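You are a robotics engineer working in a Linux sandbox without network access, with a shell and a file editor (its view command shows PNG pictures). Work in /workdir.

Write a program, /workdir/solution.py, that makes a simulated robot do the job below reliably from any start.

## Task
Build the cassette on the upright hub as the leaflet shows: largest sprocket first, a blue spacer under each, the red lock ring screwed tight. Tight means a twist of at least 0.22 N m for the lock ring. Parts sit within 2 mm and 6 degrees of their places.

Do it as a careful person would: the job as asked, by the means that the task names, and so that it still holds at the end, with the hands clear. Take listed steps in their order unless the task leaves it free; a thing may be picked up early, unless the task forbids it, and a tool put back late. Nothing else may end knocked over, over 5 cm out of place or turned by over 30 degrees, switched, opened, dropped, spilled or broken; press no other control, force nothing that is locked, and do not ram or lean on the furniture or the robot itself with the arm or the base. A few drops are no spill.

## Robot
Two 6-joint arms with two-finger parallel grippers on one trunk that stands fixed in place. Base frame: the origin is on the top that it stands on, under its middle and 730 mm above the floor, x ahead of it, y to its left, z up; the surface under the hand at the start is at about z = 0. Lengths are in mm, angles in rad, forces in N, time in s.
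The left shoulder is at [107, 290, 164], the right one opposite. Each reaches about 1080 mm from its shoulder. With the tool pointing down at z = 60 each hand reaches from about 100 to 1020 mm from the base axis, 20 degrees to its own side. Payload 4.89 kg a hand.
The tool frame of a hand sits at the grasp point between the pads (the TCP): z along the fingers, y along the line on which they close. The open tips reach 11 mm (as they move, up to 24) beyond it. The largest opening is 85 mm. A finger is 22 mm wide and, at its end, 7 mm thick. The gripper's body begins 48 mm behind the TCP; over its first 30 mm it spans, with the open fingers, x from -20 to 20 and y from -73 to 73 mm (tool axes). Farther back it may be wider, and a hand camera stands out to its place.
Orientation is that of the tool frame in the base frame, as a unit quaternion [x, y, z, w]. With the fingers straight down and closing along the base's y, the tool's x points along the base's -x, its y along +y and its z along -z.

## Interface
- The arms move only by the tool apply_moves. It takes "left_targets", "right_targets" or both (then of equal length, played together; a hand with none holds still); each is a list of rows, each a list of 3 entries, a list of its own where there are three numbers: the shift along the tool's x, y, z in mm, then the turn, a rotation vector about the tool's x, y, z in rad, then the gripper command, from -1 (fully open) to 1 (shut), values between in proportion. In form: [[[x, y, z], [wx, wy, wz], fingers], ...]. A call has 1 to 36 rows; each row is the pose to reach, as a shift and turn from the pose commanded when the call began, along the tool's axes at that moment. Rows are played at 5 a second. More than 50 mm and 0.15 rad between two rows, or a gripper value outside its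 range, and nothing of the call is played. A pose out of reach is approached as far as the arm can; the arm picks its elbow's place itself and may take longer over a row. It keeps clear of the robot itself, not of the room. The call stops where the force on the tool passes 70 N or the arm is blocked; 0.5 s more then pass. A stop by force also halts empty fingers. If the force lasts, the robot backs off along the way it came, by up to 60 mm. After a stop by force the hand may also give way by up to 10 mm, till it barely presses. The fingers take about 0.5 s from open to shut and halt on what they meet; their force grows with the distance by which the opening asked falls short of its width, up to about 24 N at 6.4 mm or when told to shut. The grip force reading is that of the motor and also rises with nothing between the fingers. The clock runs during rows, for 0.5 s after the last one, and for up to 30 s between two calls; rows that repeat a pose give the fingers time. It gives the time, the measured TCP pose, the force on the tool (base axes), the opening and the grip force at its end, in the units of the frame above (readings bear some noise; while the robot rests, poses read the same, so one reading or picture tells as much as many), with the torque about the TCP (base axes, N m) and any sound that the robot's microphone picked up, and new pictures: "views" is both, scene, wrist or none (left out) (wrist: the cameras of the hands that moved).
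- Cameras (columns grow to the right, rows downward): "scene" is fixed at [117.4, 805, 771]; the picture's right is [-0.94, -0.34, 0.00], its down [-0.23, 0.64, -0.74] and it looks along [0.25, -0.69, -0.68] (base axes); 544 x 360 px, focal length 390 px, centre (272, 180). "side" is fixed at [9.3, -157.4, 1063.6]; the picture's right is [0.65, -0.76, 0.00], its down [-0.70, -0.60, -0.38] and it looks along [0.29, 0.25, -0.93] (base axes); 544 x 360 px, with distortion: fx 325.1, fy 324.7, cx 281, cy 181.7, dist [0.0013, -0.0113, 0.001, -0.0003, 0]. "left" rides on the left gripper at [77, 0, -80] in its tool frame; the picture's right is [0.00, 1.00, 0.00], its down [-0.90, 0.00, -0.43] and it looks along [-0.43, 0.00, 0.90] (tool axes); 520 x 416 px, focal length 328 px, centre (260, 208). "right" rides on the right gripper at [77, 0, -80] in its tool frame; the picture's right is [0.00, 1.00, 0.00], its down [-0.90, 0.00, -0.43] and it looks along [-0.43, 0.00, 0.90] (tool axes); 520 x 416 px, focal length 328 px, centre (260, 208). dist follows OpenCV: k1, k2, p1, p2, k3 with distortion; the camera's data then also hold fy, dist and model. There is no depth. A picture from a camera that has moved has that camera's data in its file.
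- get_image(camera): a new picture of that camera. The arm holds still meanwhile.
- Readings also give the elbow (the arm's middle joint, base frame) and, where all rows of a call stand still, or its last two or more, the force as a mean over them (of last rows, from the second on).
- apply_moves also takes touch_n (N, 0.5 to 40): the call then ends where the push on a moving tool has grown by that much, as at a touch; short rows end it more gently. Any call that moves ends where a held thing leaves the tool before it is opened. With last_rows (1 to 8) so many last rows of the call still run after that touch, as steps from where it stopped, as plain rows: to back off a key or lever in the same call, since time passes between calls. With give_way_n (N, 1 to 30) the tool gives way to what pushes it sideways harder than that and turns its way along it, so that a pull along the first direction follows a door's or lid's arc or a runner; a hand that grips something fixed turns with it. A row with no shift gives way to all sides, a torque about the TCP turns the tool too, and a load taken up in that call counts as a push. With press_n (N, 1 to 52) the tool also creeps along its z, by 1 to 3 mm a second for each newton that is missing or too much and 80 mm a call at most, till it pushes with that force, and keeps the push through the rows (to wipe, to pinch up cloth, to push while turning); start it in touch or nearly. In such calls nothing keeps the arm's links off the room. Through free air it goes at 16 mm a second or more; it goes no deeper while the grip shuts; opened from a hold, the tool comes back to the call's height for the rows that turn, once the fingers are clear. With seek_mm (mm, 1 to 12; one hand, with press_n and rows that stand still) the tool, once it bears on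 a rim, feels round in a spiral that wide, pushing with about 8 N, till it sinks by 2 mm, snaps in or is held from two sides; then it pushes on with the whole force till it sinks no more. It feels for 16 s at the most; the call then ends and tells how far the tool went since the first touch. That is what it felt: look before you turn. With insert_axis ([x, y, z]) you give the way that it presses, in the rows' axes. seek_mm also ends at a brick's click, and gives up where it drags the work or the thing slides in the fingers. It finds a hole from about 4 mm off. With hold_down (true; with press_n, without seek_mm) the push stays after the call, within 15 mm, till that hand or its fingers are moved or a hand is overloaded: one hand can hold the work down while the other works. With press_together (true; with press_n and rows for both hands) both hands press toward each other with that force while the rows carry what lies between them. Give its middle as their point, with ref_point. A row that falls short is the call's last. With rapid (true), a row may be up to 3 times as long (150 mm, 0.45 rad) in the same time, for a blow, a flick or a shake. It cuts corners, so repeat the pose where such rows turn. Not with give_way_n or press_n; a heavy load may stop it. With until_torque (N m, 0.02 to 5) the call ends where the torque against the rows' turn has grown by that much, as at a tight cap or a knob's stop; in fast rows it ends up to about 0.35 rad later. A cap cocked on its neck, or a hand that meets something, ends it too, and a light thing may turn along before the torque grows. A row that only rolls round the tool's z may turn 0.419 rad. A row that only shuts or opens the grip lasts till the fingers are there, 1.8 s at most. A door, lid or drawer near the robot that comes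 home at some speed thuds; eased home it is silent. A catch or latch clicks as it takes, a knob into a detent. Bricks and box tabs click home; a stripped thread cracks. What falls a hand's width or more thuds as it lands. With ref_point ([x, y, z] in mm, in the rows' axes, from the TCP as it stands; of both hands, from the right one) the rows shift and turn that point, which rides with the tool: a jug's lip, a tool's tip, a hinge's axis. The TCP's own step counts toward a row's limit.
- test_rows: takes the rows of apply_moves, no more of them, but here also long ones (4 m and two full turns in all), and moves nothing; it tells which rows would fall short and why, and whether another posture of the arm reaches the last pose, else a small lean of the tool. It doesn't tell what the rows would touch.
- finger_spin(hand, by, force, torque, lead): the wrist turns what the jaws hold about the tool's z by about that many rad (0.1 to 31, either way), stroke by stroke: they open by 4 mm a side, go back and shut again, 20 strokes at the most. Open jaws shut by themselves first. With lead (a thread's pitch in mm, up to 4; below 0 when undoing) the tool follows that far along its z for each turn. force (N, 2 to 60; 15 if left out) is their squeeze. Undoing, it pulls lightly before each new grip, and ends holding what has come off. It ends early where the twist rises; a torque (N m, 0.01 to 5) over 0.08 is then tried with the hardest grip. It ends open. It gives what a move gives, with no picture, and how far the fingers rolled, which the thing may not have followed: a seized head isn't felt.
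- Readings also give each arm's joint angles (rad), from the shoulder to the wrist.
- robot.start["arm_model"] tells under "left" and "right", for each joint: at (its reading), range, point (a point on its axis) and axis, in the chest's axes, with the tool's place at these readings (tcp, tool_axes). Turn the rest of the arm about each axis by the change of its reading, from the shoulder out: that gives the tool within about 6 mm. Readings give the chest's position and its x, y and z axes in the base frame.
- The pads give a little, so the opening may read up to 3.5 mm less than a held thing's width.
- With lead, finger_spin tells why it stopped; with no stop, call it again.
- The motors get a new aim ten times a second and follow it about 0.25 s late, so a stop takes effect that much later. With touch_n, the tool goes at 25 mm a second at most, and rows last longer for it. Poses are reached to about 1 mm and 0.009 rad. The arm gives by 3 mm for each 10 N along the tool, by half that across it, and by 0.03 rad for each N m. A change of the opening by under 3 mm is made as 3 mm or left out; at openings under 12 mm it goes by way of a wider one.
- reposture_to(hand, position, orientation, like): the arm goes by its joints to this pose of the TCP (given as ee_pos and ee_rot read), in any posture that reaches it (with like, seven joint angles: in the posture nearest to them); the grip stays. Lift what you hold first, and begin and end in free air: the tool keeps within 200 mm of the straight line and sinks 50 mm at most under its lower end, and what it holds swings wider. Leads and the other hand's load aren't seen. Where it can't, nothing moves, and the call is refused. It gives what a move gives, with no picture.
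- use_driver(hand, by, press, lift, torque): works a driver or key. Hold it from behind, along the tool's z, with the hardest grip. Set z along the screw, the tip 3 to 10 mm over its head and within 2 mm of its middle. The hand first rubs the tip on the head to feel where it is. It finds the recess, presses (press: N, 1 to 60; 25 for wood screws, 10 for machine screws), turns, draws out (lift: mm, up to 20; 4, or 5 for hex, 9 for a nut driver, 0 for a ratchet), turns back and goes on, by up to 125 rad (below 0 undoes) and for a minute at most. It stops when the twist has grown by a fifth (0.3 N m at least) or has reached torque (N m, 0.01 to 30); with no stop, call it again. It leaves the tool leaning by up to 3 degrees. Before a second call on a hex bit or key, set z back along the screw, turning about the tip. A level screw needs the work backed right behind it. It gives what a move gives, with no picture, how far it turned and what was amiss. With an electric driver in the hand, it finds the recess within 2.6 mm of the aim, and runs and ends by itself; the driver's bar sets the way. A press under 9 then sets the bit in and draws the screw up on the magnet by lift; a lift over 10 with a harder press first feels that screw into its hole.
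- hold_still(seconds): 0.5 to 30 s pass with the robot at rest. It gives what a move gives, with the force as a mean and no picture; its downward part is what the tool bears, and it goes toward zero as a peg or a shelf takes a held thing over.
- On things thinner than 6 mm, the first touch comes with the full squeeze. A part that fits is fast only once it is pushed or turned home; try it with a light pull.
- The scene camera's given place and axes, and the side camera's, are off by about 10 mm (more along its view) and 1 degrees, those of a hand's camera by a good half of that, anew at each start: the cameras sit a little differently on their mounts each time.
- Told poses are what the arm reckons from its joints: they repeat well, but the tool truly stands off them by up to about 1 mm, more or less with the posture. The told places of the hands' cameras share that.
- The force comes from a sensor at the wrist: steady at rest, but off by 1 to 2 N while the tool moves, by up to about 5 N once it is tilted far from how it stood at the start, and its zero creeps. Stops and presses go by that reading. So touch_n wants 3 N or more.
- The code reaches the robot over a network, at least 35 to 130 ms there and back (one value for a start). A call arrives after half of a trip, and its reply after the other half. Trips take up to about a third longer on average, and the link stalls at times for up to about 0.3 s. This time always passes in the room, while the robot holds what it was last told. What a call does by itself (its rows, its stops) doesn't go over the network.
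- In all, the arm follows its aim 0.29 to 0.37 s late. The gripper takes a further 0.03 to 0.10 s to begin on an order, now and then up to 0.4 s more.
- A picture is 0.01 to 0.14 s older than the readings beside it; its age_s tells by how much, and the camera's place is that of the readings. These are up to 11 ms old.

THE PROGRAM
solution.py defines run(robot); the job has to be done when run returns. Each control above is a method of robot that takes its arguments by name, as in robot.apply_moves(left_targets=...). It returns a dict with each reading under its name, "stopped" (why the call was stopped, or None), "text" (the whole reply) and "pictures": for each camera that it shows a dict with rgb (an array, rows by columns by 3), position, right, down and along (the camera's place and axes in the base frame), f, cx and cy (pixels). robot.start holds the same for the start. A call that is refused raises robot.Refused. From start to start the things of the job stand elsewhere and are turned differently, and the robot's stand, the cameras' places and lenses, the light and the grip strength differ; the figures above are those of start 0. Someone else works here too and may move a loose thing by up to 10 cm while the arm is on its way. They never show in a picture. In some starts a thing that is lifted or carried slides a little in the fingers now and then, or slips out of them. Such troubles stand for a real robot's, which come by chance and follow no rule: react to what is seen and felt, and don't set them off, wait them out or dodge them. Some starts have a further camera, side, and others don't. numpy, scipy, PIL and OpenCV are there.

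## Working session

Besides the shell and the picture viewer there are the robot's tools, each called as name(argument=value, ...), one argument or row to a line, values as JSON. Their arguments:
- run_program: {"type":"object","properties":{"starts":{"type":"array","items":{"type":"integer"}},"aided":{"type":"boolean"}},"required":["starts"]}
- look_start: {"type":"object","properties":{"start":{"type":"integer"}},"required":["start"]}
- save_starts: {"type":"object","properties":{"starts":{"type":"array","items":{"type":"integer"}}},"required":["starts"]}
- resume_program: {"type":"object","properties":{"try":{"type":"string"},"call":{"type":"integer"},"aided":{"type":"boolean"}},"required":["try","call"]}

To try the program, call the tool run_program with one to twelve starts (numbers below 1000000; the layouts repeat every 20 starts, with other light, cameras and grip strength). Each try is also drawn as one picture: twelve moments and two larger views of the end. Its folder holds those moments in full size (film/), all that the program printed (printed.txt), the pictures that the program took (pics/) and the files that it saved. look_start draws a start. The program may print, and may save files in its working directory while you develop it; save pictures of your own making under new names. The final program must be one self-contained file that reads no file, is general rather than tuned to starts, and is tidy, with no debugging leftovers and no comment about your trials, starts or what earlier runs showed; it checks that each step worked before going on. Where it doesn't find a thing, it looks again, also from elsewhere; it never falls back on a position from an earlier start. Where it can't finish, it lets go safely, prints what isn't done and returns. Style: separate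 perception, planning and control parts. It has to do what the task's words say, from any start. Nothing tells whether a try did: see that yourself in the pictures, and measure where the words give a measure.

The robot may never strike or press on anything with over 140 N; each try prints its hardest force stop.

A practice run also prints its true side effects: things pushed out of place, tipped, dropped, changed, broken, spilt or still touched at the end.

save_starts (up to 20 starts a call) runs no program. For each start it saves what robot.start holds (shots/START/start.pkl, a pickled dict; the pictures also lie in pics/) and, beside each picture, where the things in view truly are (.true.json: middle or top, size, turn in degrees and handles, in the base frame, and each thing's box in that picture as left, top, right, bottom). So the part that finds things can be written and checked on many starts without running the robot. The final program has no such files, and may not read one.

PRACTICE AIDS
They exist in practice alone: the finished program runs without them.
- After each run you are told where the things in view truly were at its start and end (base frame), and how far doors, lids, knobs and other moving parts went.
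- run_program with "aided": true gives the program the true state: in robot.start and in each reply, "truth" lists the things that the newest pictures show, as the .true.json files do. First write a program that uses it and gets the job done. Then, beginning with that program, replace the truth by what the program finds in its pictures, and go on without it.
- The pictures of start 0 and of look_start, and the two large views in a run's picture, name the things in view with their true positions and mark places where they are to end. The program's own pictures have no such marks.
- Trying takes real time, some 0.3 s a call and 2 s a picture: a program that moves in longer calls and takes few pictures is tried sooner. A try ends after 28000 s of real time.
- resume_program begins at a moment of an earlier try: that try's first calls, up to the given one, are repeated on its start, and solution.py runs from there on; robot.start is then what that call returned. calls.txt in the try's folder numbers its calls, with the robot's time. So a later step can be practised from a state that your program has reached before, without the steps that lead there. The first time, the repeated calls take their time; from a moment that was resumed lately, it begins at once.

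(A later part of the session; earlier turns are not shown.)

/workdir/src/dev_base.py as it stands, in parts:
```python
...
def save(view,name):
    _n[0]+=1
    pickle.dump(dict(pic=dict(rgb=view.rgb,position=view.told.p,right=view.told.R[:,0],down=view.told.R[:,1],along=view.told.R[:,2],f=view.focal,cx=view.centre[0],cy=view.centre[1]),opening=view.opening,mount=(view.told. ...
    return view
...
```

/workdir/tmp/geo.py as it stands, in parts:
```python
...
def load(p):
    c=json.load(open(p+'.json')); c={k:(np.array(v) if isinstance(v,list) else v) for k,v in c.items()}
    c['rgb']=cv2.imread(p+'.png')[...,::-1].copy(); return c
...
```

run_program(
  starts=[0,1,3,5],
)

```text
start 0: the program ran to its end; ended at 379 s after 287 calls; force stops 0; side effects: none; picture: runs/047_start0/film.png
truly, at the start (base frame, mm): cassette spacer middle [220.0, 235.0, 26.0], turned -90.0 degrees; eighteen tooth sprocket middle [417.0, -40.0, 25.0], turned -90.0 degrees; cassette spacer middle [220.0, 325.0, 26.0], turned -90.0 degrees; seventeen tooth sprocket middle [213.0, -145.0, 25.0], turned -73.0 degrees; cassette spacer middle [220.0, 415.0, 26.0], turned -90.0 degrees; sixteen tooth sprocket middle [417.0, -250.0, 25.0], turned -56.0 degrees; cassette spacer middle [315.0, 235.0, 26.0], turned -90.0 degrees; fifteen tooth sprocket middle [315.0, -145.0, 25.0], turned -39.0 degrees; cassette spacer middle [315.0, 325.0, 26.0], turned -90.0 degrees; fourteen tooth sprocket middle [417.0, -145.0, 25.0], turned -22.0 degrees; cassette spacer middle [315.0, 415.0, 26.0], turned -90.0 degrees; thirteen tooth sprocket middle [213.0, -40.0, 25.0], turned -5.0 degrees; cassette spacer middle [410.0, 235.0, 26.0], turned -90.0 degrees; twelve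 tooth sprocket middle [315.0, -250.0, 25.0], turned 12.0 degrees; cassette spacer middle [410.0, 325.0, 26.0], turned -90.0 degrees; eleven tooth sprocket middle [315.0, -40.0, 25.0], turned 29.0 degrees
truly, at the end (base frame, mm): cassette spacer middle [220.0, 235.0, 26.0], turned -90.0 degrees; eighteen tooth sprocket middle [417.0, -40.0, 25.0], turned -90.0 degrees; cassette spacer middle [220.0, 325.0, 26.0], turned -90.0 degrees; seventeen tooth sprocket middle [213.0, -145.0, 25.0], turned -73.0 degrees; cassette spacer middle [220.0, 415.0, 26.0], turned -90.0 degrees; sixteen tooth sprocket middle [417.0, -250.0, 25.0], turned -56.0 degrees; cassette spacer middle [315.0, 235.0, 26.0], turned -90.0 degrees; fifteen tooth sprocket middle [315.0, -145.0, 25.0], turned -39.0 degrees; cassette spacer middle [315.0, 325.0, 26.0], turned -90.0 degrees; fourteen tooth sprocket middle [417.0, -145.0, 25.0], turned -22.0 degrees; cassette spacer middle [315.0, 415.0, 26.0], turned -90.0 degrees; thirteen tooth sprocket middle [213.0, -40.0, 25.0], turned -5.0 degrees; cassette spacer middle [410.0, 235.0, 26.0], turned -90.0 degrees; twelve tooth sprocket middle [315.0, -250.0, 25.0], turned 12.0 degrees; cassette spacer middle [410.0, 325.0, 26.0], turned -90.0 degrees; eleven tooth sprocket middle [233.0, 88.0, 13.0], turned 20.0 degrees
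11-tooth sprocket .H.HH.H.......HH..........
tow [ 0. 25.  0.] False [ 0.  15.2  0. ] (0.0 f19 z11.3 F0.8) (0.0 f20 z11.8 F0.0)
tow [-15. -20.   0.] True [-13.5 -16.6   0. ] (0.0 f19 z11.2 F0.1) (0.0 f19 z11.8 F-0.9)
tow [15.  0.  0.] True [14.3  0.3  0. ] (0.0 f18 z11.3 F-0.3) (0.0 f17 z11.5 F-0.4)

start 1: the program ran to its end; ended at 373 s after 289 calls; force stops 0; side effects: none; picture: runs/047_start1/film.png
truly, at the start (base frame, mm): cassette spacer middle [220.0, 235.0, 26.0], turned -90.0 degrees; eighteen tooth sprocket middle [417.0, -40.0, 25.0], turned -90.0 degrees; cassette spacer middle [220.0, 325.0, 26.0], turned -90.0 degrees; seventeen tooth sprocket middle [213.0, -145.0, 25.0], turned -73.0 degrees; cassette spacer middle [220.0, 415.0, 26.0], turned -90.0 degrees; sixteen tooth sprocket middle [417.0, -250.0, 25.0], turned -56.0 degrees; cassette spacer middle [315.0, 235.0, 26.0], turned -90.0 degrees; fifteen tooth sprocket middle [315.0, -145.0, 25.0], turned -39.0 degrees; cassette spacer middle [315.0, 325.0, 26.0], turned -90.0 degrees; fourteen tooth sprocket middle [417.0, -145.0, 25.0], turned -22.0 degrees; cassette spacer middle [315.0, 415.0, 26.0], turned -90.0 degrees; thirteen tooth sprocket middle [213.0, -40.0, 25.0], turned -5.0 degrees; cassette spacer middle [410.0, 235.0, 26.0], turned -90.0 degrees; twelve tooth sprocket middle [315.0, -250.0, 25.0], turned 12.0 degrees; cassette spacer middle [410.0, 325.0, 26.0], turned -90.0 degrees; eleven tooth sprocket middle [315.0, -40.0, 25.0], turned 29.0 degrees
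truly, at the end (base frame, mm): cassette spacer middle [220.0, 235.0, 26.0], turned -90.0 degrees; eighteen tooth sprocket middle [417.0, -40.0, 25.0], turned -90.0 degrees; cassette spacer middle [220.0, 325.0, 26.0], turned -90.0 degrees; seventeen tooth sprocket middle [213.0, -145.0, 25.0], turned -73.0 degrees; cassette spacer middle [220.0, 415.0, 26.0], turned -90.0 degrees; sixteen tooth sprocket middle [236.0, 117.0, 13.0], turned 18.0 degrees; cassette spacer middle [315.0, 235.0, 26.0], turned -90.0 degrees; fifteen tooth sprocket middle [315.0, -145.0, 25.0], turned -39.0 degrees; cassette spacer middle [315.0, 325.0, 26.0], turned -90.0 degrees; fourteen tooth sprocket middle [417.0, -145.0, 25.0], turned -22.0 degrees; cassette spacer middle [315.0, 415.0, 26.0], turned -90.0 degrees; thirteen tooth sprocket middle [213.0, -40.0, 25.0], turned -5.0 degrees; cassette spacer middle [410.0, 235.0, 26.0], turned -90.0 degrees; twelve tooth sprocket middle [315.0, -250.0, 25.0], turned 12.0 degrees; cassette spacer middle [410.0, 325.0, 26.0], turned -90.0 degrees; eleven tooth sprocket middle [315.0, -40.0, 25.0], turned 29.0 degrees
16-tooth sprocket .H..H.HH.HH......H........
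tow [ 0. 25.  0.] True [ 0.1 19.5  0. ] (0.0 f19 z10.9 F1.0) (0.0 f19 z12.3 F5.5)
tow [-15. -20.   0.] True [-12.1 -14.1   0. ] (0.0 f19 z11.0 F0.4) (0.0 f18 z12.6 F4.5)
tow [15.  0.  0.] True [13.9 -0.8  0. ] (0.0 f23 z11.0 F0.2) (0.0 f23 z11.0 F-0.2)

start 3: the program crashed; ended at 44 s after 36 calls; force stops 0; side effects: none; picture: runs/047_start3/film.png
truly, at the start (base frame, mm): cassette spacer middle [220.0, 235.0, 26.0], turned -90.0 degrees; eighteen tooth sprocket middle [417.0, -40.0, 25.0], turned -90.0 degrees; cassette spacer middle [220.0, 325.0, 26.0], turned -90.0 degrees; seventeen tooth sprocket middle [213.0, -145.0, 25.0], turned -73.0 degrees; cassette spacer middle [220.0, 415.0, 26.0], turned -90.0 degrees; sixteen tooth sprocket middle [417.0, -250.0, 25.0], turned -56.0 degrees; cassette spacer middle [315.0, 235.0, 26.0], turned -90.0 degrees; fifteen tooth sprocket middle [315.0, -145.0, 25.0], turned -39.0 degrees; cassette spacer middle [315.0, 325.0, 26.0], turned -90.0 degrees; fourteen tooth sprocket middle [417.0, -145.0, 25.0], turned -22.0 degrees; cassette spacer middle [315.0, 415.0, 26.0], turned -90.0 degrees; thirteen tooth sprocket middle [213.0, -40.0, 25.0], turned -5.0 degrees; cassette spacer middle [410.0, 235.0, 26.0], turned -90.0 degrees; twelve tooth sprocket middle [315.0, -250.0, 25.0], turned 12.0 degrees; cassette spacer middle [410.0, 325.0, 26.0], turned -90.0 degrees; eleven tooth sprocket middle [315.0, -40.0, 25.0], turned 29.0 degrees
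truly, at the end (base frame, mm): cassette spacer middle [220.0, 235.0, 26.0], turned -90.0 degrees; eighteen tooth sprocket middle [417.0, -40.0, 25.0], turned -90.0 degrees; cassette spacer middle [220.0, 325.0, 26.0], turned -90.0 degrees; seventeen tooth sprocket middle [213.0, -145.0, 25.0], turned -73.0 degrees; cassette spacer middle [220.0, 415.0, 26.0], turned -90.0 degrees; sixteen tooth sprocket middle [417.0, -250.0, 25.0], turned -56.0 degrees; cassette spacer middle [315.0, 235.0, 26.0], turned -90.0 degrees; fifteen tooth sprocket middle [315.0, -145.0, 25.0], turned -39.0 degrees; cassette spacer middle [315.0, 325.0, 26.0], turned -90.0 degrees; fourteen tooth sprocket middle [417.0, -145.0, 25.0], turned -22.0 degrees; cassette spacer middle [315.0, 415.0, 26.0], turned -90.0 degrees; thirteen tooth sprocket middle [213.0, -40.0, 25.0], turned -5.0 degrees; cassette spacer middle [410.0, 235.0, 26.0], turned -90.0 degrees; twelve tooth sprocket middle [315.0, -250.0, 25.0], turned 12.0 degrees; cassette spacer middle [410.0, 325.0, 26.0], turned -90.0 degrees; eleven tooth sprocket middle [315.0, -40.0, 25.0], turned 29.0 degrees
Traceback (most recent call last):
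  File "solution.py", line 1522, in run
    job,part,pose=prep(robot); arm=job.arm; w=part.width
                  ~~~~^^^^^^^
  File "solution.py", line 1512, in prep
    job.fetch()
    ~~~~~~~~~^^
  File "solution.py", line 1175, in fetch
    if self.grasp(pose, tool):
       ~~~~~~~~~~^^^^^^^^^^^^
  File "solution.py", line 1238, in grasp
    self.rise()
    ~~~~~~~~~^^
  File "solution.py", line 1027, in rise
    arm.move(*line(arm.aim, lifted, stride=5), overhead(arm.aim, self.hub), stride=30)
    ~~~~~~~~^^^^^^^^^^^^^^^^^^^^^^^^^^^^^^^^^^^^^^^^^^^^^^^^^^^^^^^^^^^^^^^^^^^^^^^^^^
  File "solution.py", line 958, in move
    raise Trouble(f"the {self.side} hand did not get through ({self.reading['stopped'] or 'out of reach'})")
<run_path>.Trouble: the right hand did not get through (stopped in row 8 (right hand): the held thing left the tool; the commanded pose is now the measured one)

start 5: the program ran to its end; ended at 377 s after 283 calls; force stops 0; side effects: none; picture: runs/047_start5/film.png
truly, at the start (base frame, mm): cassette spacer middle [220.0, 235.0, 26.0], turned -90.0 degrees; eighteen tooth sprocket middle [417.0, -40.0, 25.0], turned -90.0 degrees; cassette spacer middle [220.0, 325.0, 26.0], turned -90.0 degrees; seventeen tooth sprocket middle [213.0, -145.0, 25.0], turned -73.0 degrees; cassette spacer middle [220.0, 415.0, 26.0], turned -90.0 degrees; sixteen tooth sprocket middle [417.0, -250.0, 25.0], turned -56.0 degrees; cassette spacer middle [315.0, 235.0, 26.0], turned -90.0 degrees; fifteen tooth sprocket middle [315.0, -145.0, 25.0], turned -39.0 degrees; cassette spacer middle [315.0, 325.0, 26.0], turned -90.0 degrees; fourteen tooth sprocket middle [417.0, -145.0, 25.0], turned -22.0 degrees; cassette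 spacer middle [315.0, 415.0, 26.0], turned -90.0 degrees; thirteen tooth sprocket middle [213.0, -40.0, 25.0], turned -5.0 degrees; twelve tooth sprocket middle [315.0, -250.0, 25.0], turned 12.0 degrees; cassette spacer middle [410.0, 325.0, 26.0], turned -90.0 degrees; eleven tooth sprocket middle [315.0, -40.0, 25.0], turned 29.0 degrees; lock ring middle [401.0, 499.0, 15.0], turned 137.0 degrees
truly, at the end (base frame, mm): cassette spacer middle [220.0, 235.0, 26.0], turned -90.0 degrees; eighteen tooth sprocket middle [417.0, -40.0, 25.0], turned -90.0 degrees; cassette spacer middle [220.0, 325.0, 26.0], turned -90.0 degrees; seventeen tooth sprocket middle [213.0, -145.0, 25.0], turned -73.0 degrees; cassette spacer middle [220.0, 415.0, 26.0], turned -90.0 degrees; sixteen tooth sprocket middle [417.0, -250.0, 25.0], turned -56.0 degrees; cassette spacer middle [315.0, 235.0, 26.0], turned -90.0 degrees; fifteen tooth sprocket middle [315.0, -145.0, 25.0], turned -39.0 degrees; cassette spacer middle [315.0, 325.0, 26.0], turned -90.0 degrees; fourteen tooth sprocket middle [417.0, -145.0, 25.0], turned -22.0 degrees; cassette spacer middle [315.0, 415.0, 26.0], turned -90.0 degrees; thirteen tooth sprocket middle [224.0, 66.0, 13.0], turned 19.0 degrees; cassette spacer middle [410.0, 235.0, 26.0], turned -90.0 degrees; twelve tooth sprocket middle [315.0, -250.0, 25.0], turned 12.0 degrees; cassette spacer middle [410.0, 325.0, 26.0], turned -90.0 degrees; eleven tooth sprocket middle [315.0, -40.0, 25.0], turned 29.0 degrees
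13-tooth sprocket .H.HH............H........
tow [ 0. 25.  0.] False [-0.2 14.6  0. ] (0.0 f22 z12.0 F0.7) (0.0 f22 z12.7 F0.2)
tow [-15. -20.   0.] True [-12.1 -14.6   0. ] (0.0 f24 z12.1 F1.0) (0.0 f20 z13.9 F5.3)
tow [15.  0.  0.] True [14.2 -1.1  0. ] (0.0 f20 z12.1 F1.0) (0.0 f20 z12.2 F-0.1)
```

```bash
cd /workdir; for s in 0 1 5; do echo == $s; cut -c1-130 runs/047_start$s/sweep.txt; done; grep -h stop runs/047_start[05]/trace.txt | cut -c1-200; tail -5 runs/047_start3/trace.txt | cut -c1-200
```

```text
== 0
40.9 17 [224.  95.] False (55.1 f0 z12.0 F1.1) (49.0 f0 z11.9 F3.2) (43.2 f6 z13.0 F8.9)
43.4 17 [225.  97.] HELD (55.8 f0 z12.0 F-0.1) (49.0 f1 z11.9 F3.3) (49.0 f17 z12.1 F4.8) (49.0 f17 z20.4 F0.3)
45.9 17 [226.  97.] False (55.1 f0 z12.0 F-0.1) (49.0 f0 z11.8 F2.3) (45.9 f2 z13.0 F8.2)
48.4 17 [225.  95.] HELD (54.7 f0 z11.8 F0.8) (49.3 f1 z11.7 F3.2) (49.0 f17 z12.0 F2.6) (49.0 f17 z20.9 F0.6)
50.9 17 [225.  95.] HELD (55.1 f0 z12.3 F0.3) (49.0 f1 z11.7 F2.0) (49.0 f18 z11.9 F2.7) (49.0 f17 z21.0 F-0.3)
53.4 17 [226.  96.] False (55.1 f0 z12.3 F0.4) (49.3 f1 z12.8 F4.4) (46.2 f1 z12.7 F5.3)
55.9 17 [227.  98.] HELD (55.8 f0 z12.0 F0.3) (49.0 f2 z11.8 F2.8) (49.0 f19 z12.1 F4.5) (49.0 f18 z20.6 F-0.8)
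58.4 17 [227.  98.] False (55.1 f0 z11.8 F0.4) (49.0 f1 z11.7 F1.9) (41.5 f3 z12.9 F8.2)
60.9 17 [227.  97.] False (55.8 f0 z12.5 F-0.1) (49.0 f1 z11.7 F2.7) (43.5 f6 z13.4 F8.4)
63.4 17 [227.  96.] False (55.1 f0 z11.8 F0.3) (49.3 f0 z11.8 F3.3) (44.9 f0 z13.3 F2.1)
65.9 17 [227.  94.] False (55.8 f0 z11.9 F0.1) (49.0 f0 z11.9 F2.5) (44.9 f0 z13.5 F1.5)
68.4 17 [227.  96.] False (55.8 f0 z12.0 F-1.1) (49.3 f1 z11.7 F2.7) (45.2 f0 z13.4 F1.8)
70.9 16 [227.  94.] False (55.1 f0 z11.8 F0.8) (49.0 f1 z11.8 F2.3) (45.2 f0 z13.0 F0.6)
73.4 16 [227.  91.] False (55.1 f0 z11.9 F0.1) (49.0 f1 z11.8 F2.5) (44.5 f0 z13.3 F2.1)
75.9 15 [227.  89.] HELD (55.1 f0 z11.8 F1.7) (49.0 f1 z11.8 F3.2) (49.0 f16 z12.0 F7.7) (49.0 f16 z20.0 F-0.5)
78.4 15 [228.  89.] HELD (55.8 f0 z11.7 F1.5) (49.0 f7 z11.8 F2.9) (49.0 f17 z11.9 F5.6) (49.0 f17 z20.1 F0.1)
80.9 15 [228.  89.] False (55.8 f0 z11.9 F-0.9) (49.0 f1 z11.7 F2.7) (43.5 f7 z13.2 F9.5)
83.4 15 [228.  92.] False (54.7 f0 z12.1 F0.1) (49.0 f1 z11.6 F1.8) (45.6 f1 z12.9 F4.9)
85.9 16 [228.  96.] False (55.1 f0 z12.6 F0.3) (48.3 f1 z11.7 F2.1) (45.9 f1 z13.3 F5.7)
88.4 16 [227.  96.] False (55.1 f0 z12.6 F-0.2) (49.0 f1 z11.9 F1.9) (44.9 f0 z13.1 F6.2)
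90.9 16 [227.  96.] False (55.8 f0 z12.1 F-0.3) (49.0 f0 z11.6 F2.2) (44.5 f0 z13.3 F1.5)
93.4 16 [228.  96.] False (55.8 f0 z11.8 F0.5) (49.0 f1 z11.7 F2.4) (42.2 f3 z13.2 F9.4)
95.9 16 [227.  96.] False (55.1 f0 z12.4 F-0.3) (49.0 f1 z11.7 F1.6) (44.9 f0 z13.4 F1.6)
98.4 16 [229.  94.] False (55.8 f0 z11.9 F-0.3) (49.0 f1 z11.6 F2.4) (45.6 f0 z13.2 F2.0)
100.9 15 [230.  93.] False (55.1 f0 z12.1 F0.0) (49.0 f1 z11.9 F3.1) (46.2 f2 z12.9 F6.4)
103.4 14 [231.  91.] False (55.1 f0 z11.9 F0.1) (49.0 f1 z11.7 F2.8) (45.9 f1 z12.9 F6.1)
== 1
33.8 17 [223.  96.] False (75.2 f0 z14.1 F1.0) (68.4 f0 z12.2 F1.8) (65.2 f1 z13.0 F2.1)
36.2 17 [222.  94.] HELD (74.8 f0 z12.3 F0.7) (69.6 f1 z11.6 F2.9) (68.8 f17 z11.9 F4.3) (68.8 f17 z20.8 F0.6)
38.8 17 [222.  94.] False (75.2 f0 z13.0 F0.6) (68.8 f1 z11.8 F2.7) (65.2 f0 z12.7 F2.3)
41.2 17 [226. 101.] False (75.2 f0 z12.8 F0.9) (69.2 f1 z11.4 F3.9) (64.8 f0 z12.5 F3.0)
43.8 17 [231. 107.] HELD (75.6 f0 z12.9 F0.9) (68.8 f0 z11.6 F2.9) (68.8 f15 z12.0 F4.5) (68.8 f15 z20.5 F0.6)
46.2 17 [231. 107.] False (75.2 f0 z12.8 F0.6) (68.8 f0 z11.6 F3.5) (64.4 f7 z12.9 F8.9)
48.7 17 [231. 106.] HELD (75.6 f0 z13.7 F0.4) (68.8 f0 z11.7 F1.1) (68.8 f16 z12.0 F2.8) (68.8 f16 z20.6 F0.2)
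51.2 17 [231. 106.] HELD (75.6 f0 z13.2 F0.2) (68.8 f1 z11.5 F1.3) (68.8 f16 z11.9 F2.6) (68.8 f16 z21.2 F0.2)
53.8 17 [231. 107.] False (75.6 f0 z12.8 F0.7) (68.8 f1 z11.6 F3.2) (64.4 f8 z12.9 F7.6)
56.2 17 [232. 109.] HELD (75.2 f0 z13.0 F0.3) (69.2 f0 z11.5 F1.8) (68.8 f15 z12.0 F1.5) (68.8 f16 z20.5 F-0.1)
58.8 17 [232. 109.] HELD (75.2 f0 z13.2 F0.0) (68.8 f1 z11.6 F2.0) (68.8 f16 z11.9 F4.1) (68.8 f16 z21.1 F0.1)
61.2 17 [232. 110.] False (75.6 f0 z13.4 F0.5) (68.8 f1 z11.6 F1.4) (64.0 f6 z13.0 F8.1)
63.8 17 [232. 108.] False (75.6 f0 z13.7 F0.8) (68.8 f1 z11.7 F1.5) (64.4 f7 z12.9 F7.1)
66.2 17 [232. 106.] False (75.2 f0 z13.5 F0.5) (68.4 f1 z12.1 F2.6) (62.8 f4 z13.0 F10.1)
68.8 17 [232. 106.] False (75.6 f0 z13.2 F0.7) (68.8 f0 z11.9 F2.7) (64.8 f0 z12.8 F1.6)
71.2 16 [232. 103.] False (76.0 f0 z13.2 F0.3) (69.2 f1 z11.7 F2.6) (65.6 f0 z13.2 F2.6)
73.8 15 [233. 102.] False (75.6 f0 z12.8 F0.0) (69.2 f1 z11.5 F3.1) (65.2 f1 z13.0 F3.1)
76.2 15 [233. 100.] HELD (75.2 f0 z11.8 F1.4) (68.8 f3 z11.5 F5.1) (68.8 f16 z11.8 F6.9) (68.8 f16 z19.7 F-0.2)
78.8 15 [233. 100.] False (75.6 f0 z12.0 F0.5) (69.2 f2 z11.9 F5.0) (65.2 f0 z12.6 F1.7)
81.2 15 [233. 104.] False (75.2 f0 z12.8 F0.4) (68.4 f1 z12.6 F0.9) (65.2 f0 z13.0 F1.3)
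83.8 16 [233. 109.] False (75.2 f0 z12.6 F0.0) (68.8 f2 z11.7 F2.2) (64.0 f7 z12.6 F8.1)
86.2 17 [233. 112.] False (75.6 f0 z13.5 F0.1) (68.8 f0 z11.7 F1.6) (62.8 f5 z13.3 F10.4)
88.8 17 [233. 112.] False (75.2 f0 z13.6 F-0.3) (69.2 f0 z11.9 F1.2) (65.6 f2 z13.2 F7.7)
91.2 17 [233. 112.] False (75.6 f0 z13.6 F0.5) (68.8 f0 z11.7 F1.2) (65.2 f0 z13.0 F2.3)
93.8 17 [233. 114.] False (74.8 f0 z12.5 F0.2) (68.8 f0 z11.5 F3.0) (63.2 f4 z13.1 F10.6)
96.2 17 [233. 113.] False (75.6 f0 z13.8 F-0.1) (68.8 f0 z11.9 F1.5) (63.2 f4 z12.9 F8.7)
== 5
34.6 17 [226.  95.] False (64.1 f0 z12.7 F1.3) (57.1 f0 z12.5 F4.2) (53.3 f0 z13.6 F2.2)
37.1 17 [223.  91.] HELD (63.1 f0 z12.7 F0.8) (56.9 f2 z12.4 F5.4) (56.9 f17 z12.7 F6.5) (56.9 f16 z20.4 F-0.1)
39.6 17 [223.  90.] False (63.6 f0 z12.7 F0.8) (55.7 f4 z13.4 F7.7) (51.1 f6 z13.4 F9.7)
42.1 17 [224.  93.] HELD (64.1 f0 z13.0 F0.3) (57.1 f1 z12.3 F3.4) (56.9 f17 z12.7 F5.7) (56.9 f16 z21.6 F-0.1)
44.6 17 [224.  92.] HELD (63.6 f0 z12.7 F0.7) (56.9 f7 z12.8 F4.4) (56.9 f16 z12.9 F3.2) (56.9 f16 z21.2 F-0.1)
47.1 17 [224.  92.] False (63.6 f0 z12.7 F-0.1) (56.9 f1 z12.6 F3.7) (51.1 f4 z13.9 F10.2)
49.6 17 [224.  91.] False (64.1 f0 z12.7 F0.7) (57.1 f1 z12.7 F4.0) (53.3 f0 z15.2 F-0.6)
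52.1 18 [222.  86.] False (63.1 f0 z13.5 F0.1) (56.4 f0 z13.2 F3.3) (52.8 f1 z14.2 F4.2)
54.6 18 [222.  86.] False (63.6 f0 z12.7 F2.6) (57.1 f2 z12.4 F6.8) (50.4 f6 z14.0 F15.8)
57.1 18 [222.  87.] False (63.6 f0 z12.6 F0.5) (56.9 f1 z12.6 F4.3) (52.8 f0 z13.9 F1.8)
59.6 17 [221.  82.] False (63.6 f1 z12.7 F2.0) (57.1 f1 z12.5 F5.6) (53.5 f0 z13.6 F2.4)
62.1 17 [221.  78.] False (63.6 f1 z12.7 F2.3) (57.1 f2 z12.3 F7.2) (53.5 f0 z13.8 F2.2)
64.6 17 [220.  74.] False (63.1 f0 z12.8 F1.9) (56.9 f2 z12.7 F5.5) (52.3 f7 z13.9 F11.1)
67.1 17 [220.  72.] False (63.1 f0 z12.6 F1.1) (56.9 f1 z12.5 F3.7) (52.1 f4 z14.0 F11.2)
69.6 17 [220.  71.] False (63.6 f0 z12.6 F0.1) (56.9 f1 z12.3 F3.6) (53.3 f0 z14.0 F1.4)
72.1 15 [220.  66.] False (63.1 f0 z12.8 F1.3) (56.9 f2 z12.5 F6.9) (53.5 f0 z13.8 F2.2)
74.6 14 [220.  62.] False (63.6 f0 z12.9 F2.0) (56.9 f0 z14.4 F1.4) (54.0 f2 z13.8 F4.7)
77.1 14 [220.  59.] HELD (63.1 f1 z12.8 F3.6) (57.1 f2 z12.5 F7.2) (56.9 f18 z12.9 F7.9) (56.9 f17 z20.0 F-0.2)
79.6 14 [221.  58.] False (63.1 f0 z12.5 F1.1) (56.9 f0 z12.6 F4.2) (53.3 f0 z13.5 F2.2)
82.1 14 [220.  64.] False (63.1 f0 z12.4 F1.3) (55.2 f5 z13.6 F7.8) (52.1 f8 z14.0 F11.0)
84.6 15 [220.  66.] False (63.1 f0 z12.6 F0.8) (56.9 f1 z12.7 F4.3) (53.5 f0 z13.6 F0.4)
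87.1 15 [220.  71.] False (63.6 f0 z12.5 F0.7) (56.9 f1 z12.7 F4.1) (51.6 f4 z14.0 F10.7)
89.6 15 [220.  72.] False (63.1 f1 z12.3 F1.4) (55.2 f2 z13.1 F6.4) (53.5 f0 z14.2 F0.3)
92.1 15 [220.  72.] False (63.6 f0 z13.4 F-0.1) (56.9 f0 z12.7 F2.6) (51.6 f2 z14.2 F9.9)
94.6 15 [219.  72.] False (63.6 f0 z13.4 F0.0) (56.9 f0 z12.4 F2.8) (53.5 f2 z13.9 F8.1)
97.1 15 [220.  71.] False (62.9 f0 z13.3 F0.4) (57.1 f0 z12.5 F2.5) (53.3 f0 z14.0 F2.0)
[57 #15 v8] stop right [223.8, 94.9, 33.2] y41.8 t[-0.2, -0.2] [0.1 0.7 1. ] stopped in row 21 (right hand): the force on the tool changed by as much as was asked; the commanded pose now lies on the r
[156 #15 v16] stop right [227.3, 99.2, 38.4] y-14.1 t[0.3, 0.3] [ 0.4 -0.1  0. ] stopped in row 1 (right hand): the held thing left the tool; the commanded pose is now the measured one
[166 #15 v17] stop right [227.2, 98.0, 39.2] y-12.1 t[-0.2, 0.3] [ 0.  -0.2 -0.6] stopped in row 1 (right hand): the held thing left the tool; the commanded pose is now the measured one
[175 #15 v18] stop right [227.0, 96.8, 35.0] y-9.9 t[0.0, 0.1] [-0.4  1.1  2.1] stopped in row 2 (right hand): the held thing left the tool; the commanded pose is now the measured one
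[185 #15 v19] stop right [226.8, 94.7, 35.2] y-7.3 t[0.0, 0.0] [ 0.2 -0.9  1.5] stopped in row 2 (right hand): the held thing left the tool; the commanded pose is now the measured one
[195 #15 v20] stop right [226.9, 96.8, 35.1] y-4.8 t[-0.1, 0.2] [-0.6  0.4  1.8] stopped in row 2 (right hand): the held thing left the tool; the commanded pose is now the measured one
[205 #15 v21] stop right [227.5, 93.7, 34.7] y-3.1 t[-0.1, 0.2] [0.1 1.  0.6] stopped in row 2 (right hand): the held thing left the tool; the commanded pose is now the measured one
[215 #15 v22] stop right [227.4, 91.0, 35.1] y-1.1 t[-0.1, 0.5] [-0.1 -0.3  2.1] stopped in row 2 (right hand): the held thing left the tool; the commanded pose is now the measured one
[253 #15 v25] stop right [227.6, 89.2, 38.2] y6.1 t[0.0, -0.5] [ 0.2 -0.5 -0.8] stopped in row 1 (right hand): the held thing left the tool; the commanded pose is now the measured one
[292 #15 v29] stop right [227.3, 96.6, 35.1] y17.2 t[-0.0, 0.1] [ 0.  -0.3  1.5] stopped in row 2 (right hand): the held thing left the tool; the commanded pose is now the measured one
[302 #15 v30] stop right [228.1, 96.5, 38.4] y19.6 t[-0.0, 0.1] [-0.4  0.  -0.3] stopped in row 1 (right hand): the held thing left the tool; the commanded pose is now the measured one
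[311 #15 v31] stop right [227.6, 96.8, 35.1] y22.0 t[-0.3, 0.4] [0.  0.1 1.6] stopped in row 2 (right hand): the held thing left the tool; the commanded pose is now the measured one
[321 #15 v32] stop right [229.0, 94.2, 34.8] y23.9 t[-0.3, 0.2] [-0.1 -0.3  2. ] stopped in row 2 (right hand): the held thing left the tool; the commanded pose is now the measured one
[351 #15 v36] stop right [232.5, 89.3, 35.5] y0.0 t[0.2, 0.0] [0.  0.3 0.8] stopped in row 16 (right hand): the force on the tool changed by as much as was asked; the commanded pose now lies on the ro
[353 #15 v36] stop right [232.0, 111.4, 36.0] y0.0 t[0.2, 0.0] [-0.2 -0.1  0. ] stopped in row 8 (right hand): the force on the tool changed by as much as was asked; the commanded pose now lies on the
[363 #15 v38] stop right [232.5, 104.1, 35.4] y0.0 t[-0.1, -0.2] [0.4 0.  0.1] stopped in row 16 (right hand): the force on the tool changed by as much as was asked; the commanded pose now lies on the
[375 #15 v40] stop right [219.1, 86.9, 35.5] y0.0 t[-0.1, 0.3] [ 0.1  0.3 -0.3] stopped in row 16 (right hand): the force on the tool changed by as much as was asked; the commanded pose now lies on th
[56 #11 v8] stop right [225.5, 95.4, 32.4] y65.5 t[-0.2, 0.0] [-0.1 -0.1  0.9] stopped in row 21 (right hand): the force on the tool changed by as much as was asked; the commanded pose now lies on the
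[71 #11 v9] stop right [226.7, 95.2, 33.8] y-38.4 t[0.4, 0.1] [0.4 1.2 2.2] stopped in row 2 (right hand): the held thing left the tool; the commanded pose is now the measured one
[95 #11 v11] stop right [221.3, 90.4, 37.3] y-33.4 t[-0.6, -0.7] [ 0.  -0.1 -0.7] stopped in row 1 (right hand): the held thing left the tool; the commanded pose is now the measured one
[132 #11 v14] stop right [224.9, 92.6, 39.1] y-25.9 t[0.1, 0.3] [-0.1  0.2 -0.7] stopped in row 1 (right hand): the held thing left the tool; the commanded pose is now the measured one
[141 #11 v15] stop right [224.3, 91.7, 35.4] y-23.5 t[0.1, 0.3] [-0.2  0.5 -0.6] stopped in row 2 (right hand): the held thing left the tool; the commanded pose is now the measured one
[151 #11 v16] stop right [222.1, 86.2, 34.5] y-19.8 t[-0.1, 0.0] [-0.4 -0.8  4.2] stopped in row 2 (right hand): the held thing left the tool; the commanded pose is now the measured one
[162 #11 v17] stop right [222.4, 86.8, 37.5] y-17.5 t[-0.1, 0.0] [-0.1  0.  -0.4] stopped in row 1 (right hand): the held thing left the tool; the commanded pose is now the measured one
[171 #11 v18] stop right [222.6, 86.6, 34.2] y-14.9 t[0.1, 0.6] [0.  0.8 1.8] stopped in row 2 (right hand): the held thing left the tool; the commanded pose is now the measured one
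[182 #11 v19] stop right [221.5, 81.8, 33.7] y-13.3 t[0.0, 0.3] [-0.3  0.8  2.4] stopped in row 2 (right hand): the held thing left the tool; the commanded pose is now the measured one
[193 #11 v20] stop right [221.1, 78.7, 33.9] y-11.4 t[0.0, 0.5] [-0.5  1.1  2.2] stopped in row 2 (right hand): the held thing left the tool; the commanded pose is now the measured one
[203 #11 v21] stop right [219.9, 74.0, 37.5] y-8.7 t[-0.1, -0.4] [-0.5  0.2 -0.4] stopped in row 1 (right hand): the held thing left the tool; the commanded pose is now the measured one
[213 #11 v22] stop right [220.0, 71.8, 37.9] y-6.5 t[0.0, 0.2] [-0.4  0.1 -0.6] stopped in row 1 (right hand): the held thing left the tool; the commanded pose is now the measured one
[223 #11 v23] stop right [220.6, 71.8, 34.2] y-3.9 t[-0.1, 0.5] [-0.4  0.7  1.4] stopped in row 2 (right hand): the held thing left the tool; the commanded pose is now the measured one
[233 #11 v24] stop right [220.0, 66.9, 33.9] y-2.5 t[-0.3, 0.5] [-0.6  0.8  2.2] stopped in row 2 (right hand): the held thing left the tool; the commanded pose is now the measured one
[244 #11 v25] stop right [220.6, 61.9, 33.8] y-0.7 t[0.0, 0.5] [-0.7  1.8  4.7] stopped in row 2 (right hand): the held thing left the tool; the commanded pose is now the measured one
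[259 #11 v26] stop right [220.6, 58.3, 32.5] y0.9 t[0.0, -0.2] [-0.3  0.3  1.1] stopped in row 2 (right hand): the force on the tool changed by as much as was asked; the commanded pose now lies on the
[268 #11 v27] stop right [220.6, 59.1, 33.7] y4.0 t[-0.1, -0.7] [-0.2 -0.6  2.2] stopped in row 2 (right hand): the held thing left the tool; the commanded pose is now the measured one
[279 #11 v28] stop right [220.4, 63.7, 38.3] y6.7 t[0.0, -0.2] [-0.2  0.  -0.5] stopped in row 1 (right hand): the held thing left the tool; the commanded pose is now the measured one
[288 #11 v29] stop right [220.4, 67.0, 33.7] y9.8 t[0.1, -0.8] [-0.1  0.3  0.4] stopped in row 2 (right hand): the held thing left the tool; the commanded pose is now the measured one
[298 #11 v30] stop right [219.8, 71.9, 37.9] y12.3 t[-0.1, 0.1] [-0.1  0.1 -0.5] stopped in row 1 (right hand): the held thing left the tool; the commanded pose is now the measured one
[308 #11 v31] stop right [220.0, 72.5, 34.3] y14.9 t[0.1, 0.1] [-0.2  0.   0.3] stopped in row 2 (right hand): the held thing left the tool; the commanded pose is now the measured one
[338 #11 v34] stop right [220.6, 71.9, 34.2] y22.3 t[-0.2, 0.3] [-0.8  0.8  2. ] stopped in row 2 (right hand): the held thing left the tool; the commanded pose is now the measured one
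[349 #11 v36] stop right [222.3, 66.1, 36.2] y0.3 t[0.3, 0.0] [-0.3 -0.5  0.7] stopped in row 16 (right hand): the force on the tool changed by as much as was asked; the commanded pose now lies on the
[351 #11 v36] stop right [221.9, 86.9, 36.9] y0.3 t[0.3, 0.0] [-0.6  0.   0.2] stopped in row 8 (right hand): the force on the tool changed by as much as was asked; the commanded pose now lies on the 
[361 #11 v38] stop right [222.5, 80.9, 36.3] y-0.2 t[-0.2, -0.1] [-0.5  0.1  1. ] stopped in row 16 (right hand): the force on the tool changed by as much as was asked; the commanded pose now lies on 
[372 #11 v40] stop right [210.1, 65.7, 36.3] y-0.2 t[-0.2, 0.0] [-0.3 -0.1  1. ] stopped in row 16 (right hand): the force on the tool changed by as much as was asked; the commanded pose now lies on t
[26 #0 v6] felt 133.07 [-0.5 -0.8  7.6]
[26 #0 v6] mount [334.8, 95.1, 133.1] y-90.1 t[0.0, 0.0] 0.65 [ 2.71   1.247 -6.183  0.003 -0.008 -0.002]
[37 #1 v8] pick 18-tooth sprocket [416.5, -40.0, 26.0] y29.9 t[0.0, 0.0] hand 0 0.0
[42 #1 v8] grip 76.9 bite 4.0 [0.1 1.1 1.2] [ 0.1  0.3 -0.6]
[44 #1 v8] stop right [416.0, -39.9, 187.5] y0.0 t[-0.3, -0.3] [0.7 0.8 0.1] stopped in row 8 (right hand): the held thing left the tool; the commanded pose is now the measured one
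```

```bash
cd /workdir; python - <<'E'
import json,glob,re,numpy as np
d='runs/045_start370012/'
calls={int(l.split()[0]):l.split()[1:] for l in open(d+'calls.txt') if l[0].isdigit()}
fs=sorted(glob.glob(d+'pics/*.json'),key=lambda f:int(re.search(r'(\d+)_',f.split('/')[-1]).group(1)))
print(open(fs[5]).read()[:400])
for f in fs:
    n=int(f.split('/')[-1].split('_')[0])
    if 500<n<760:
        j=json.load(open(f)); r=np.array(j['right']); print(f.split('/')[-1][:-5],calls.get(n,[''])[0],np.round(j['position']),'yaw',round(np.degrees(np.arctan2(r[1],r[0]))-90))
E
```

```text
{"position": [338.5, 93.3, 287.5], "right": [-0.0007, 1.0, -0.0005], "down": [1.0, 0.0007, -0.0014], "along": [-0.0014, -0.0005, -1.0], "f": 327.6, "cx": 260.0, "cy": 208.0, "age_s": 0.036}
508_right 771.2 [262. 125. 257.] yaw -24
513_left 775.1 [238. 248. 275.] yaw 0
517_left 788.5 [238. 235. 148.] yaw 0
524_left 795.3 [313.  99. 270.] yaw -10
527_left 803.0 [259. 108. 245.] yaw -10
535_left 812.6 [259. 108. 259.] yaw -10
540_right 824.2 [ 358. -201.  274.] yaw 42
544_right 830.3 [ 358. -199.  143.] yaw 42
551_right 836.8 [314. 104. 265.] yaw -26
554_right 844.2 [264. 127. 243.] yaw -26
562_right 856.5 [264. 127. 258.] yaw -26
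567_left 869.2 [234. 331. 273.] yaw 0
571_left 873.1 [238. 325. 147.] yaw 0
578_left 879.7 [313.  99. 270.] yaw -10
581_left 885.9 [260. 109. 249.] yaw -10
589_left 897.1 [260. 109. 259.] yaw -10
594_right 908.9 [155. -91. 275.] yaw 44
598_right 914.0 [156. -94. 144.] yaw 43
605_right 923.0 [317. 108. 265.] yaw -41
608_right 926.8 [276. 145. 243.] yaw -42
616_right 937.2 [276. 144. 258.] yaw -42
621_left 947.6 [336. 224. 277.] yaw 0
625_left 952.9 [334. 235. 149.] yaw 0
632_left 962.3 [314.  98. 271.] yaw -10
635_left 967.1 [260. 109. 248.] yaw -10
641_left 973.3 [259. 109. 258.] yaw -10
647_right 983.2 [ 238. -228.  274.] yaw -18
651_right 987.3 [ 240. -228.  146.] yaw -18
658_right 999.5 [310.  95. 266.] yaw 0
661_right 1005.1 [256.  95. 246.] yaw 0
667_right 1012.4 [256.  94. 258.] yaw 0
672_left 1018.4 [337. 332. 277.] yaw 0
676_left 1020.3 [334. 325. 149.] yaw 0
684_left 1040.3 [313.  98. 271.] yaw -11
687_left 1043.1 [260. 110. 249.] yaw -11
693_left 1051.5 [259. 109. 258.] yaw -11
698_right 1061.3 [239. -69. 274.] yaw 21
702_right 1065.3 [ 287. -113.  146.] yaw 70
713_right 1081.6 [334.  93. 399.] yaw 0
715_right 1083.7 [257.  93. 257.] yaw 0
720_right 1089.0 [347. -30. 379.] yaw 0
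723_right 1093.0 [ 376. -170.  379.] yaw 0
726_right 1100.9 [ 346. -300.  378.] yaw 0
729_right 1103.6 [292. -86. 275.] yaw -260
733_right 1109.0 [248.  59. 134.] yaw -64
743_right 1121.9 [238.  53. 275.] yaw -55
747_right 1127.0 [278.  23. 156.] yaw -80
758_right 1143.4 [286. -14. 298.] yaw -72
```

```bash
cd /workdir; python - <<'E'
import json,glob,re,numpy as np
from PIL import Image,ImageDraw
d='runs/045_start370012/'
calls={int(l.split()[0]):l.split()[1:] for l in open(d+'calls.txt') if l[0].isdigit()}
fs=sorted(glob.glob(d+'pics/*.json'),key=lambda f:int(re.search(r'(\d+)_',f.split('/')[-1]).group(1)))
sel=[]
for f in fs:
    n=int(f.split('/')[-1].split('_')[0])
    if 700<n<900:
        j=json.load(open(f)); r=np.array(j['right']); y=round(np.degrees(np.arctan2(r[1],r[0]))-90)
        print(n,calls.get(n,[''])[0],np.round(j['position']),y,end=' | ')
        if j['position'][2]<200: sel.append((n,f,y))
W=Image.new('RGB',(1560,832))
for k,(n,f,y) in enumerate(sel[:6]):
    im=Image.open(f[:-4]+'png').convert('RGB'); ImageDraw.Draw(im).text((5,5),f'{n} yaw {y}',fill='yellow'); W.paste(im,(k%3*520,k//3*416))
W.save('tmp/m370.png')
E
```

```text
702 1065.3 [ 287. -113.  146.] 70 | 713 1081.6 [334.  93. 399.] 0 | 715 1083.7 [257.  93. 257.] 0 | 720 1089.0 [347. -30. 379.] 0 | 723 1093.0 [ 376. -170.  379.] 0 | 726 1100.9 [ 346. -300.  378.] 0 | 729 1103.6 [292. -86. 275.] -260 | 733 1109.0 [248.  59. 134.] -64 | 743 1121.9 [238.  53. 275.] -55 | 747 1127.0 [278.  23. 156.] -80 | 758 1143.4 [286. -14. 298.] -72 | 762 1148.9 [240.  55. 137.] -56 | 772 1163.2 [284. -14. 298.] -72 | 776 1168.9 [272.  23. 161.] -72 | 787 1182.7 [284. -15. 298.] -89 | 791 1186.7 [283.  24. 160.] -89 | 803 1204.3 [232.  48. 274.] -48 | 807 1210.3 [234.  48. 134.] -48 | 817 1225.5 [284. -13.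 298.] -97 | 821 1230.8 [288.  25. 161.] -96 | 832 1247.4 [282. -15. 298.] -105 | 836 1251.2 [292.  23. 160.] -105 | 848 1275.8 [252.  61. 275.] -64 | 852 1279.5 [251.  61. 134.] -64 | 862 1294.7 [210.  13. 275.] -15 | 866 1300.6 [228.  44. 134.] -40 | 876 1308.9 [288. -14. 298.] -81 | 880 1321.0 [308.  42. 152.] -113 | 892 1335.5 [288. -12. 298.] -81 | 896 1344.5 [242.  22. 153.] -32 | 
```

View /workdir/tmp/m370.png

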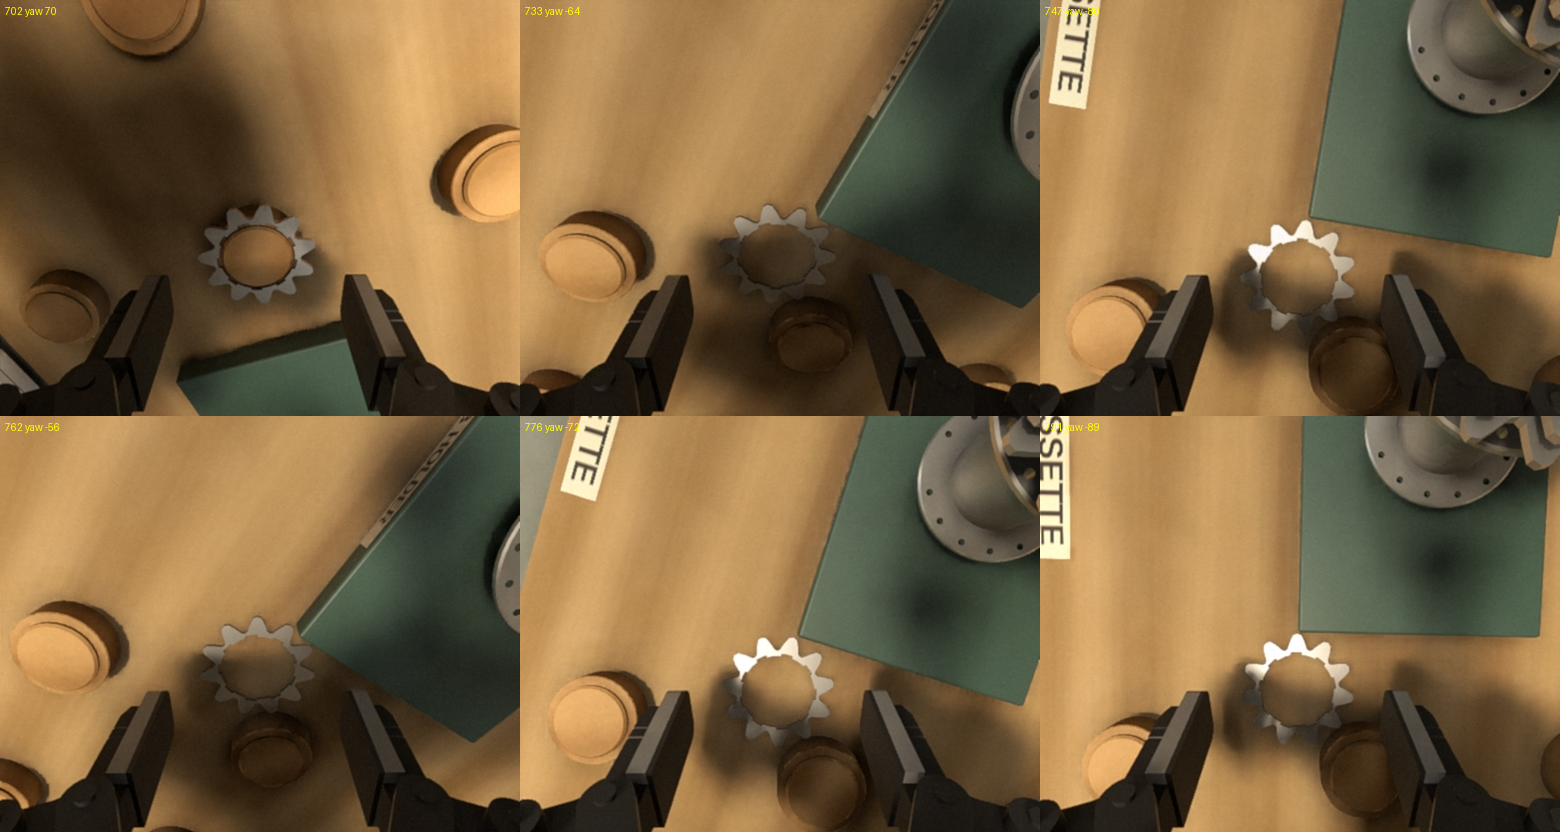

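```bash
cd /workdir; cat > tmp/seq.py <<'E'
import json,glob,re,sys,numpy as np
d,lo,hi=sys.argv[1],int(sys.argv[2]),int(sys.argv[3])
calls={int(l.split()[0]):l.split()[1:] for l in open(d+'/calls.txt') if l[0].isdigit()}
fs=sorted(glob.glob(d+'/pics/*.json'),key=lambda f:int(re.search(r'(\d+)_',f.split('/')[-1]).group(1)))
for f in fs:
    n=int(f.split('/')[-1].split('_')[0])
    if lo<n<hi:
        j=json.load(open(f)); r=np.array(j['right']); y=round(np.degrees(np.arctan2(r[1],r[0]))-90)
        p=np.array(j['position'])
        if len(sys.argv)>4 or p[2]<200 or p[2]>390: print(f.split('/')[-1][:-5].replace('right','R').replace('left','L'),calls.get(n,[''])[0],np.round(p).astype(int),y,end=' | ')
print()
E
python tmp/seq.py runs/045_start370012 0 510; echo; python tmp/seq.py runs/045_start610009 430 800; echo; python tmp/seq.py runs/045_start480015 560 800 all; echo;  python tmp/seq.py runs/045_start700005 0 800
```

```text
006_R 7.8 [369  49 399] 0 | 081_L 135.7 [144 236 149] 0 | 112_R 183.3 [339 -41 138] 0 | 124_R 209.2 [333  94 399] 0 | 145_R 245.0 [339 -41 139] -1 | 209_L 306.6 [187 415 170] 0 | 249_R 374.2 [ 135 -155  140] 7 | 260_R 392.0 [333  94 400] 0 | 281_R 424.1 [135 -58 111] -46 | 293_R 449.5 [333  94 400] 0 | 344_R 534.2 [116 -46 112] -44 | 397_L 589.5 [188 325 170] 0 | 435_R 647.7 [ 340 -267  142] 11 | 463_L 702.5 [239 415 147] 0 | 490_R 745.0 [ 245 -181  143] 27 | 

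453_R 691.0 [157 -91 144] 43 | 480_L 695.8 [351 235 165] 0 | 577_R 770.0 [334  97 399] 0 | 597_R 809.2 [ 241 -224  145] -18 | 632_L 821.4 [348 316 158] 0 | 728_R 890.7 [333  98 400] 0 | 748_R 925.1 [ 288 -110  146] 70 | 782_L  [314 440 103] 0 | 788_L  [354 442 144] 0 | 

564_L 835.1 [259 108 258] -10 | 570_R 838.8 [250 -87 275] 37 | 574_R 843.7 [ 268 -102  146] 54 | 581_R 858.6 [324 114 268] -65 | 584_R 865.4 [303 164 247] -66 | 590_R 870.0 [302 165 258] -66 | 596_L 875.9 [389 534 302] 90 | 600_L 877.6 [384 395 102] 90 | 606_L 883.4 [334  94 401] 0 | 608_L 886.2 [258  95 258] 0 | 612_L 888.3 [347 231 381] 0 | 615_L 890.3 [376 372 381] 0 | 618_L 892.3 [346 501 381] 0 | 621_L 894.7 [388 534 302] -270 | 626_L 899.0 [382 394 101] -270 | 632_L 903.4 [335  95 401] 0 | 634_L 905.2 [259  95 259] 0 | 638_L 907.3 [356 206 381] 0 | 641_L 909.7 [386 345 382] 0 | 644_L 914.9 [356 475 381] 0 | 648_R 919.3 [355 -54 379] 0 | 651_R 928.2 [ 385 -195  379] 0 | 654_R 934.1 [ 354 -325  379] 0 | 658_L 941.0 [446  74 380] 0 | 661_L 943.4 [286 105 380] 0 | 664_L 945.6 [296 245 381] 0 | 667_L 947.6 [446 265 381] 0 | 670_L 951.9 [456 496 381] 0 | 673_L 953.9 [336 495 381] 0 | 678_R 957.5 [445  75 378] 0 | 681_R 960.4 [284  45 379] 0 | 684_R 963.0 [295 -95 379] 0 | 687_R 965.0 [ 445 -115  379] 0 | 690_R 967.0 [ 454 -345  379] 0 | 693_R 969.0 [ 334 -345  378] 0 | 697_L 972.9 [385 534 302] -270 | 701_L 979.0 [382 394 101] -270 | 707_L 983.1 [334  95 401] 0 | 709_L 983.4 [258  95 259] 0 | 713_L 987.5 [373 249 381] 0 | 717_L 989.4 [402 389 381] 0 | 720_L 996.3 [372 520 381] 0 | 724_R 1005.5 [371 -11 380] 0 | 727_R 1008.7 [ 402 -151  379] 0 | 730_R 1014.2 [ 371 -281  379] 0 | 734_L 1020.3 [462 118 380] 0 | 737_L 1024.8 [302 149 381] 0 | 740_L 1028.5 [312 289 381] 0 | 743_L 1030.2 [463 308 381] 0 | 746_L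 1099.3 [472 539 381] 0 | 749_L 1106.7 [352 539 381] 0 | 753_R 1183.0 [461 119 379] 0 | 756_R 1186.2 [301  89 379] 0 | 759_R 1247.1 [311 -52 379] 0 | 762_R 1250.6 [462 -71 379] 0 | 765_R 1255.0 [ 471 -301  379] 0 | 768_R  [ 351 -301  379] 0 | 772_L  [384 536 303] -270 | 777_L  [385 496 155] -270 | 784_L  [312  98 278] -4 | 787_L  [259  99 257] -4 | 793_L  [258 100 258] -4 | 795_L  [258 100 258] -4 | 

006_R 9.4 [367  49 399] 0 | 106_L 133.0 [174 417 169] 0 | 149_R 214.7 [339 -40 137] 0 | 205_L 243.6 [202 324 176] 15 | 250_R 323.9 [ 135 -154  139] 6 | 261_R 342.7 [333  95 399] 0 | 282_R 392.7 [ 136 -152  140] 5 | 320_L 458.4 [143 235 148] 0 | 348_R 506.1 [ 340 -265  141] 11 | 376_L 552.2 [239 414 147] -1 | 403_R 604.3 [ 245 -180  141] 27 | 431_L 653.9 [240 326 147] 0 | 458_R 698.1 [ 360 -196  143] 42 | 485_L 742.6 [240 235 148] 0 | 513_R 785.5 [156 -92 144] 43 | 540_L 826.6 [345 325 156] 0 | 567_R 865.3 [ 241 -226  146] -18 | 593_L 901.5 [334 235 149] 0 | 618_R 922.5 [ 268 -102  145] 53 | 683_L  [401 491 153] 90 | 
```

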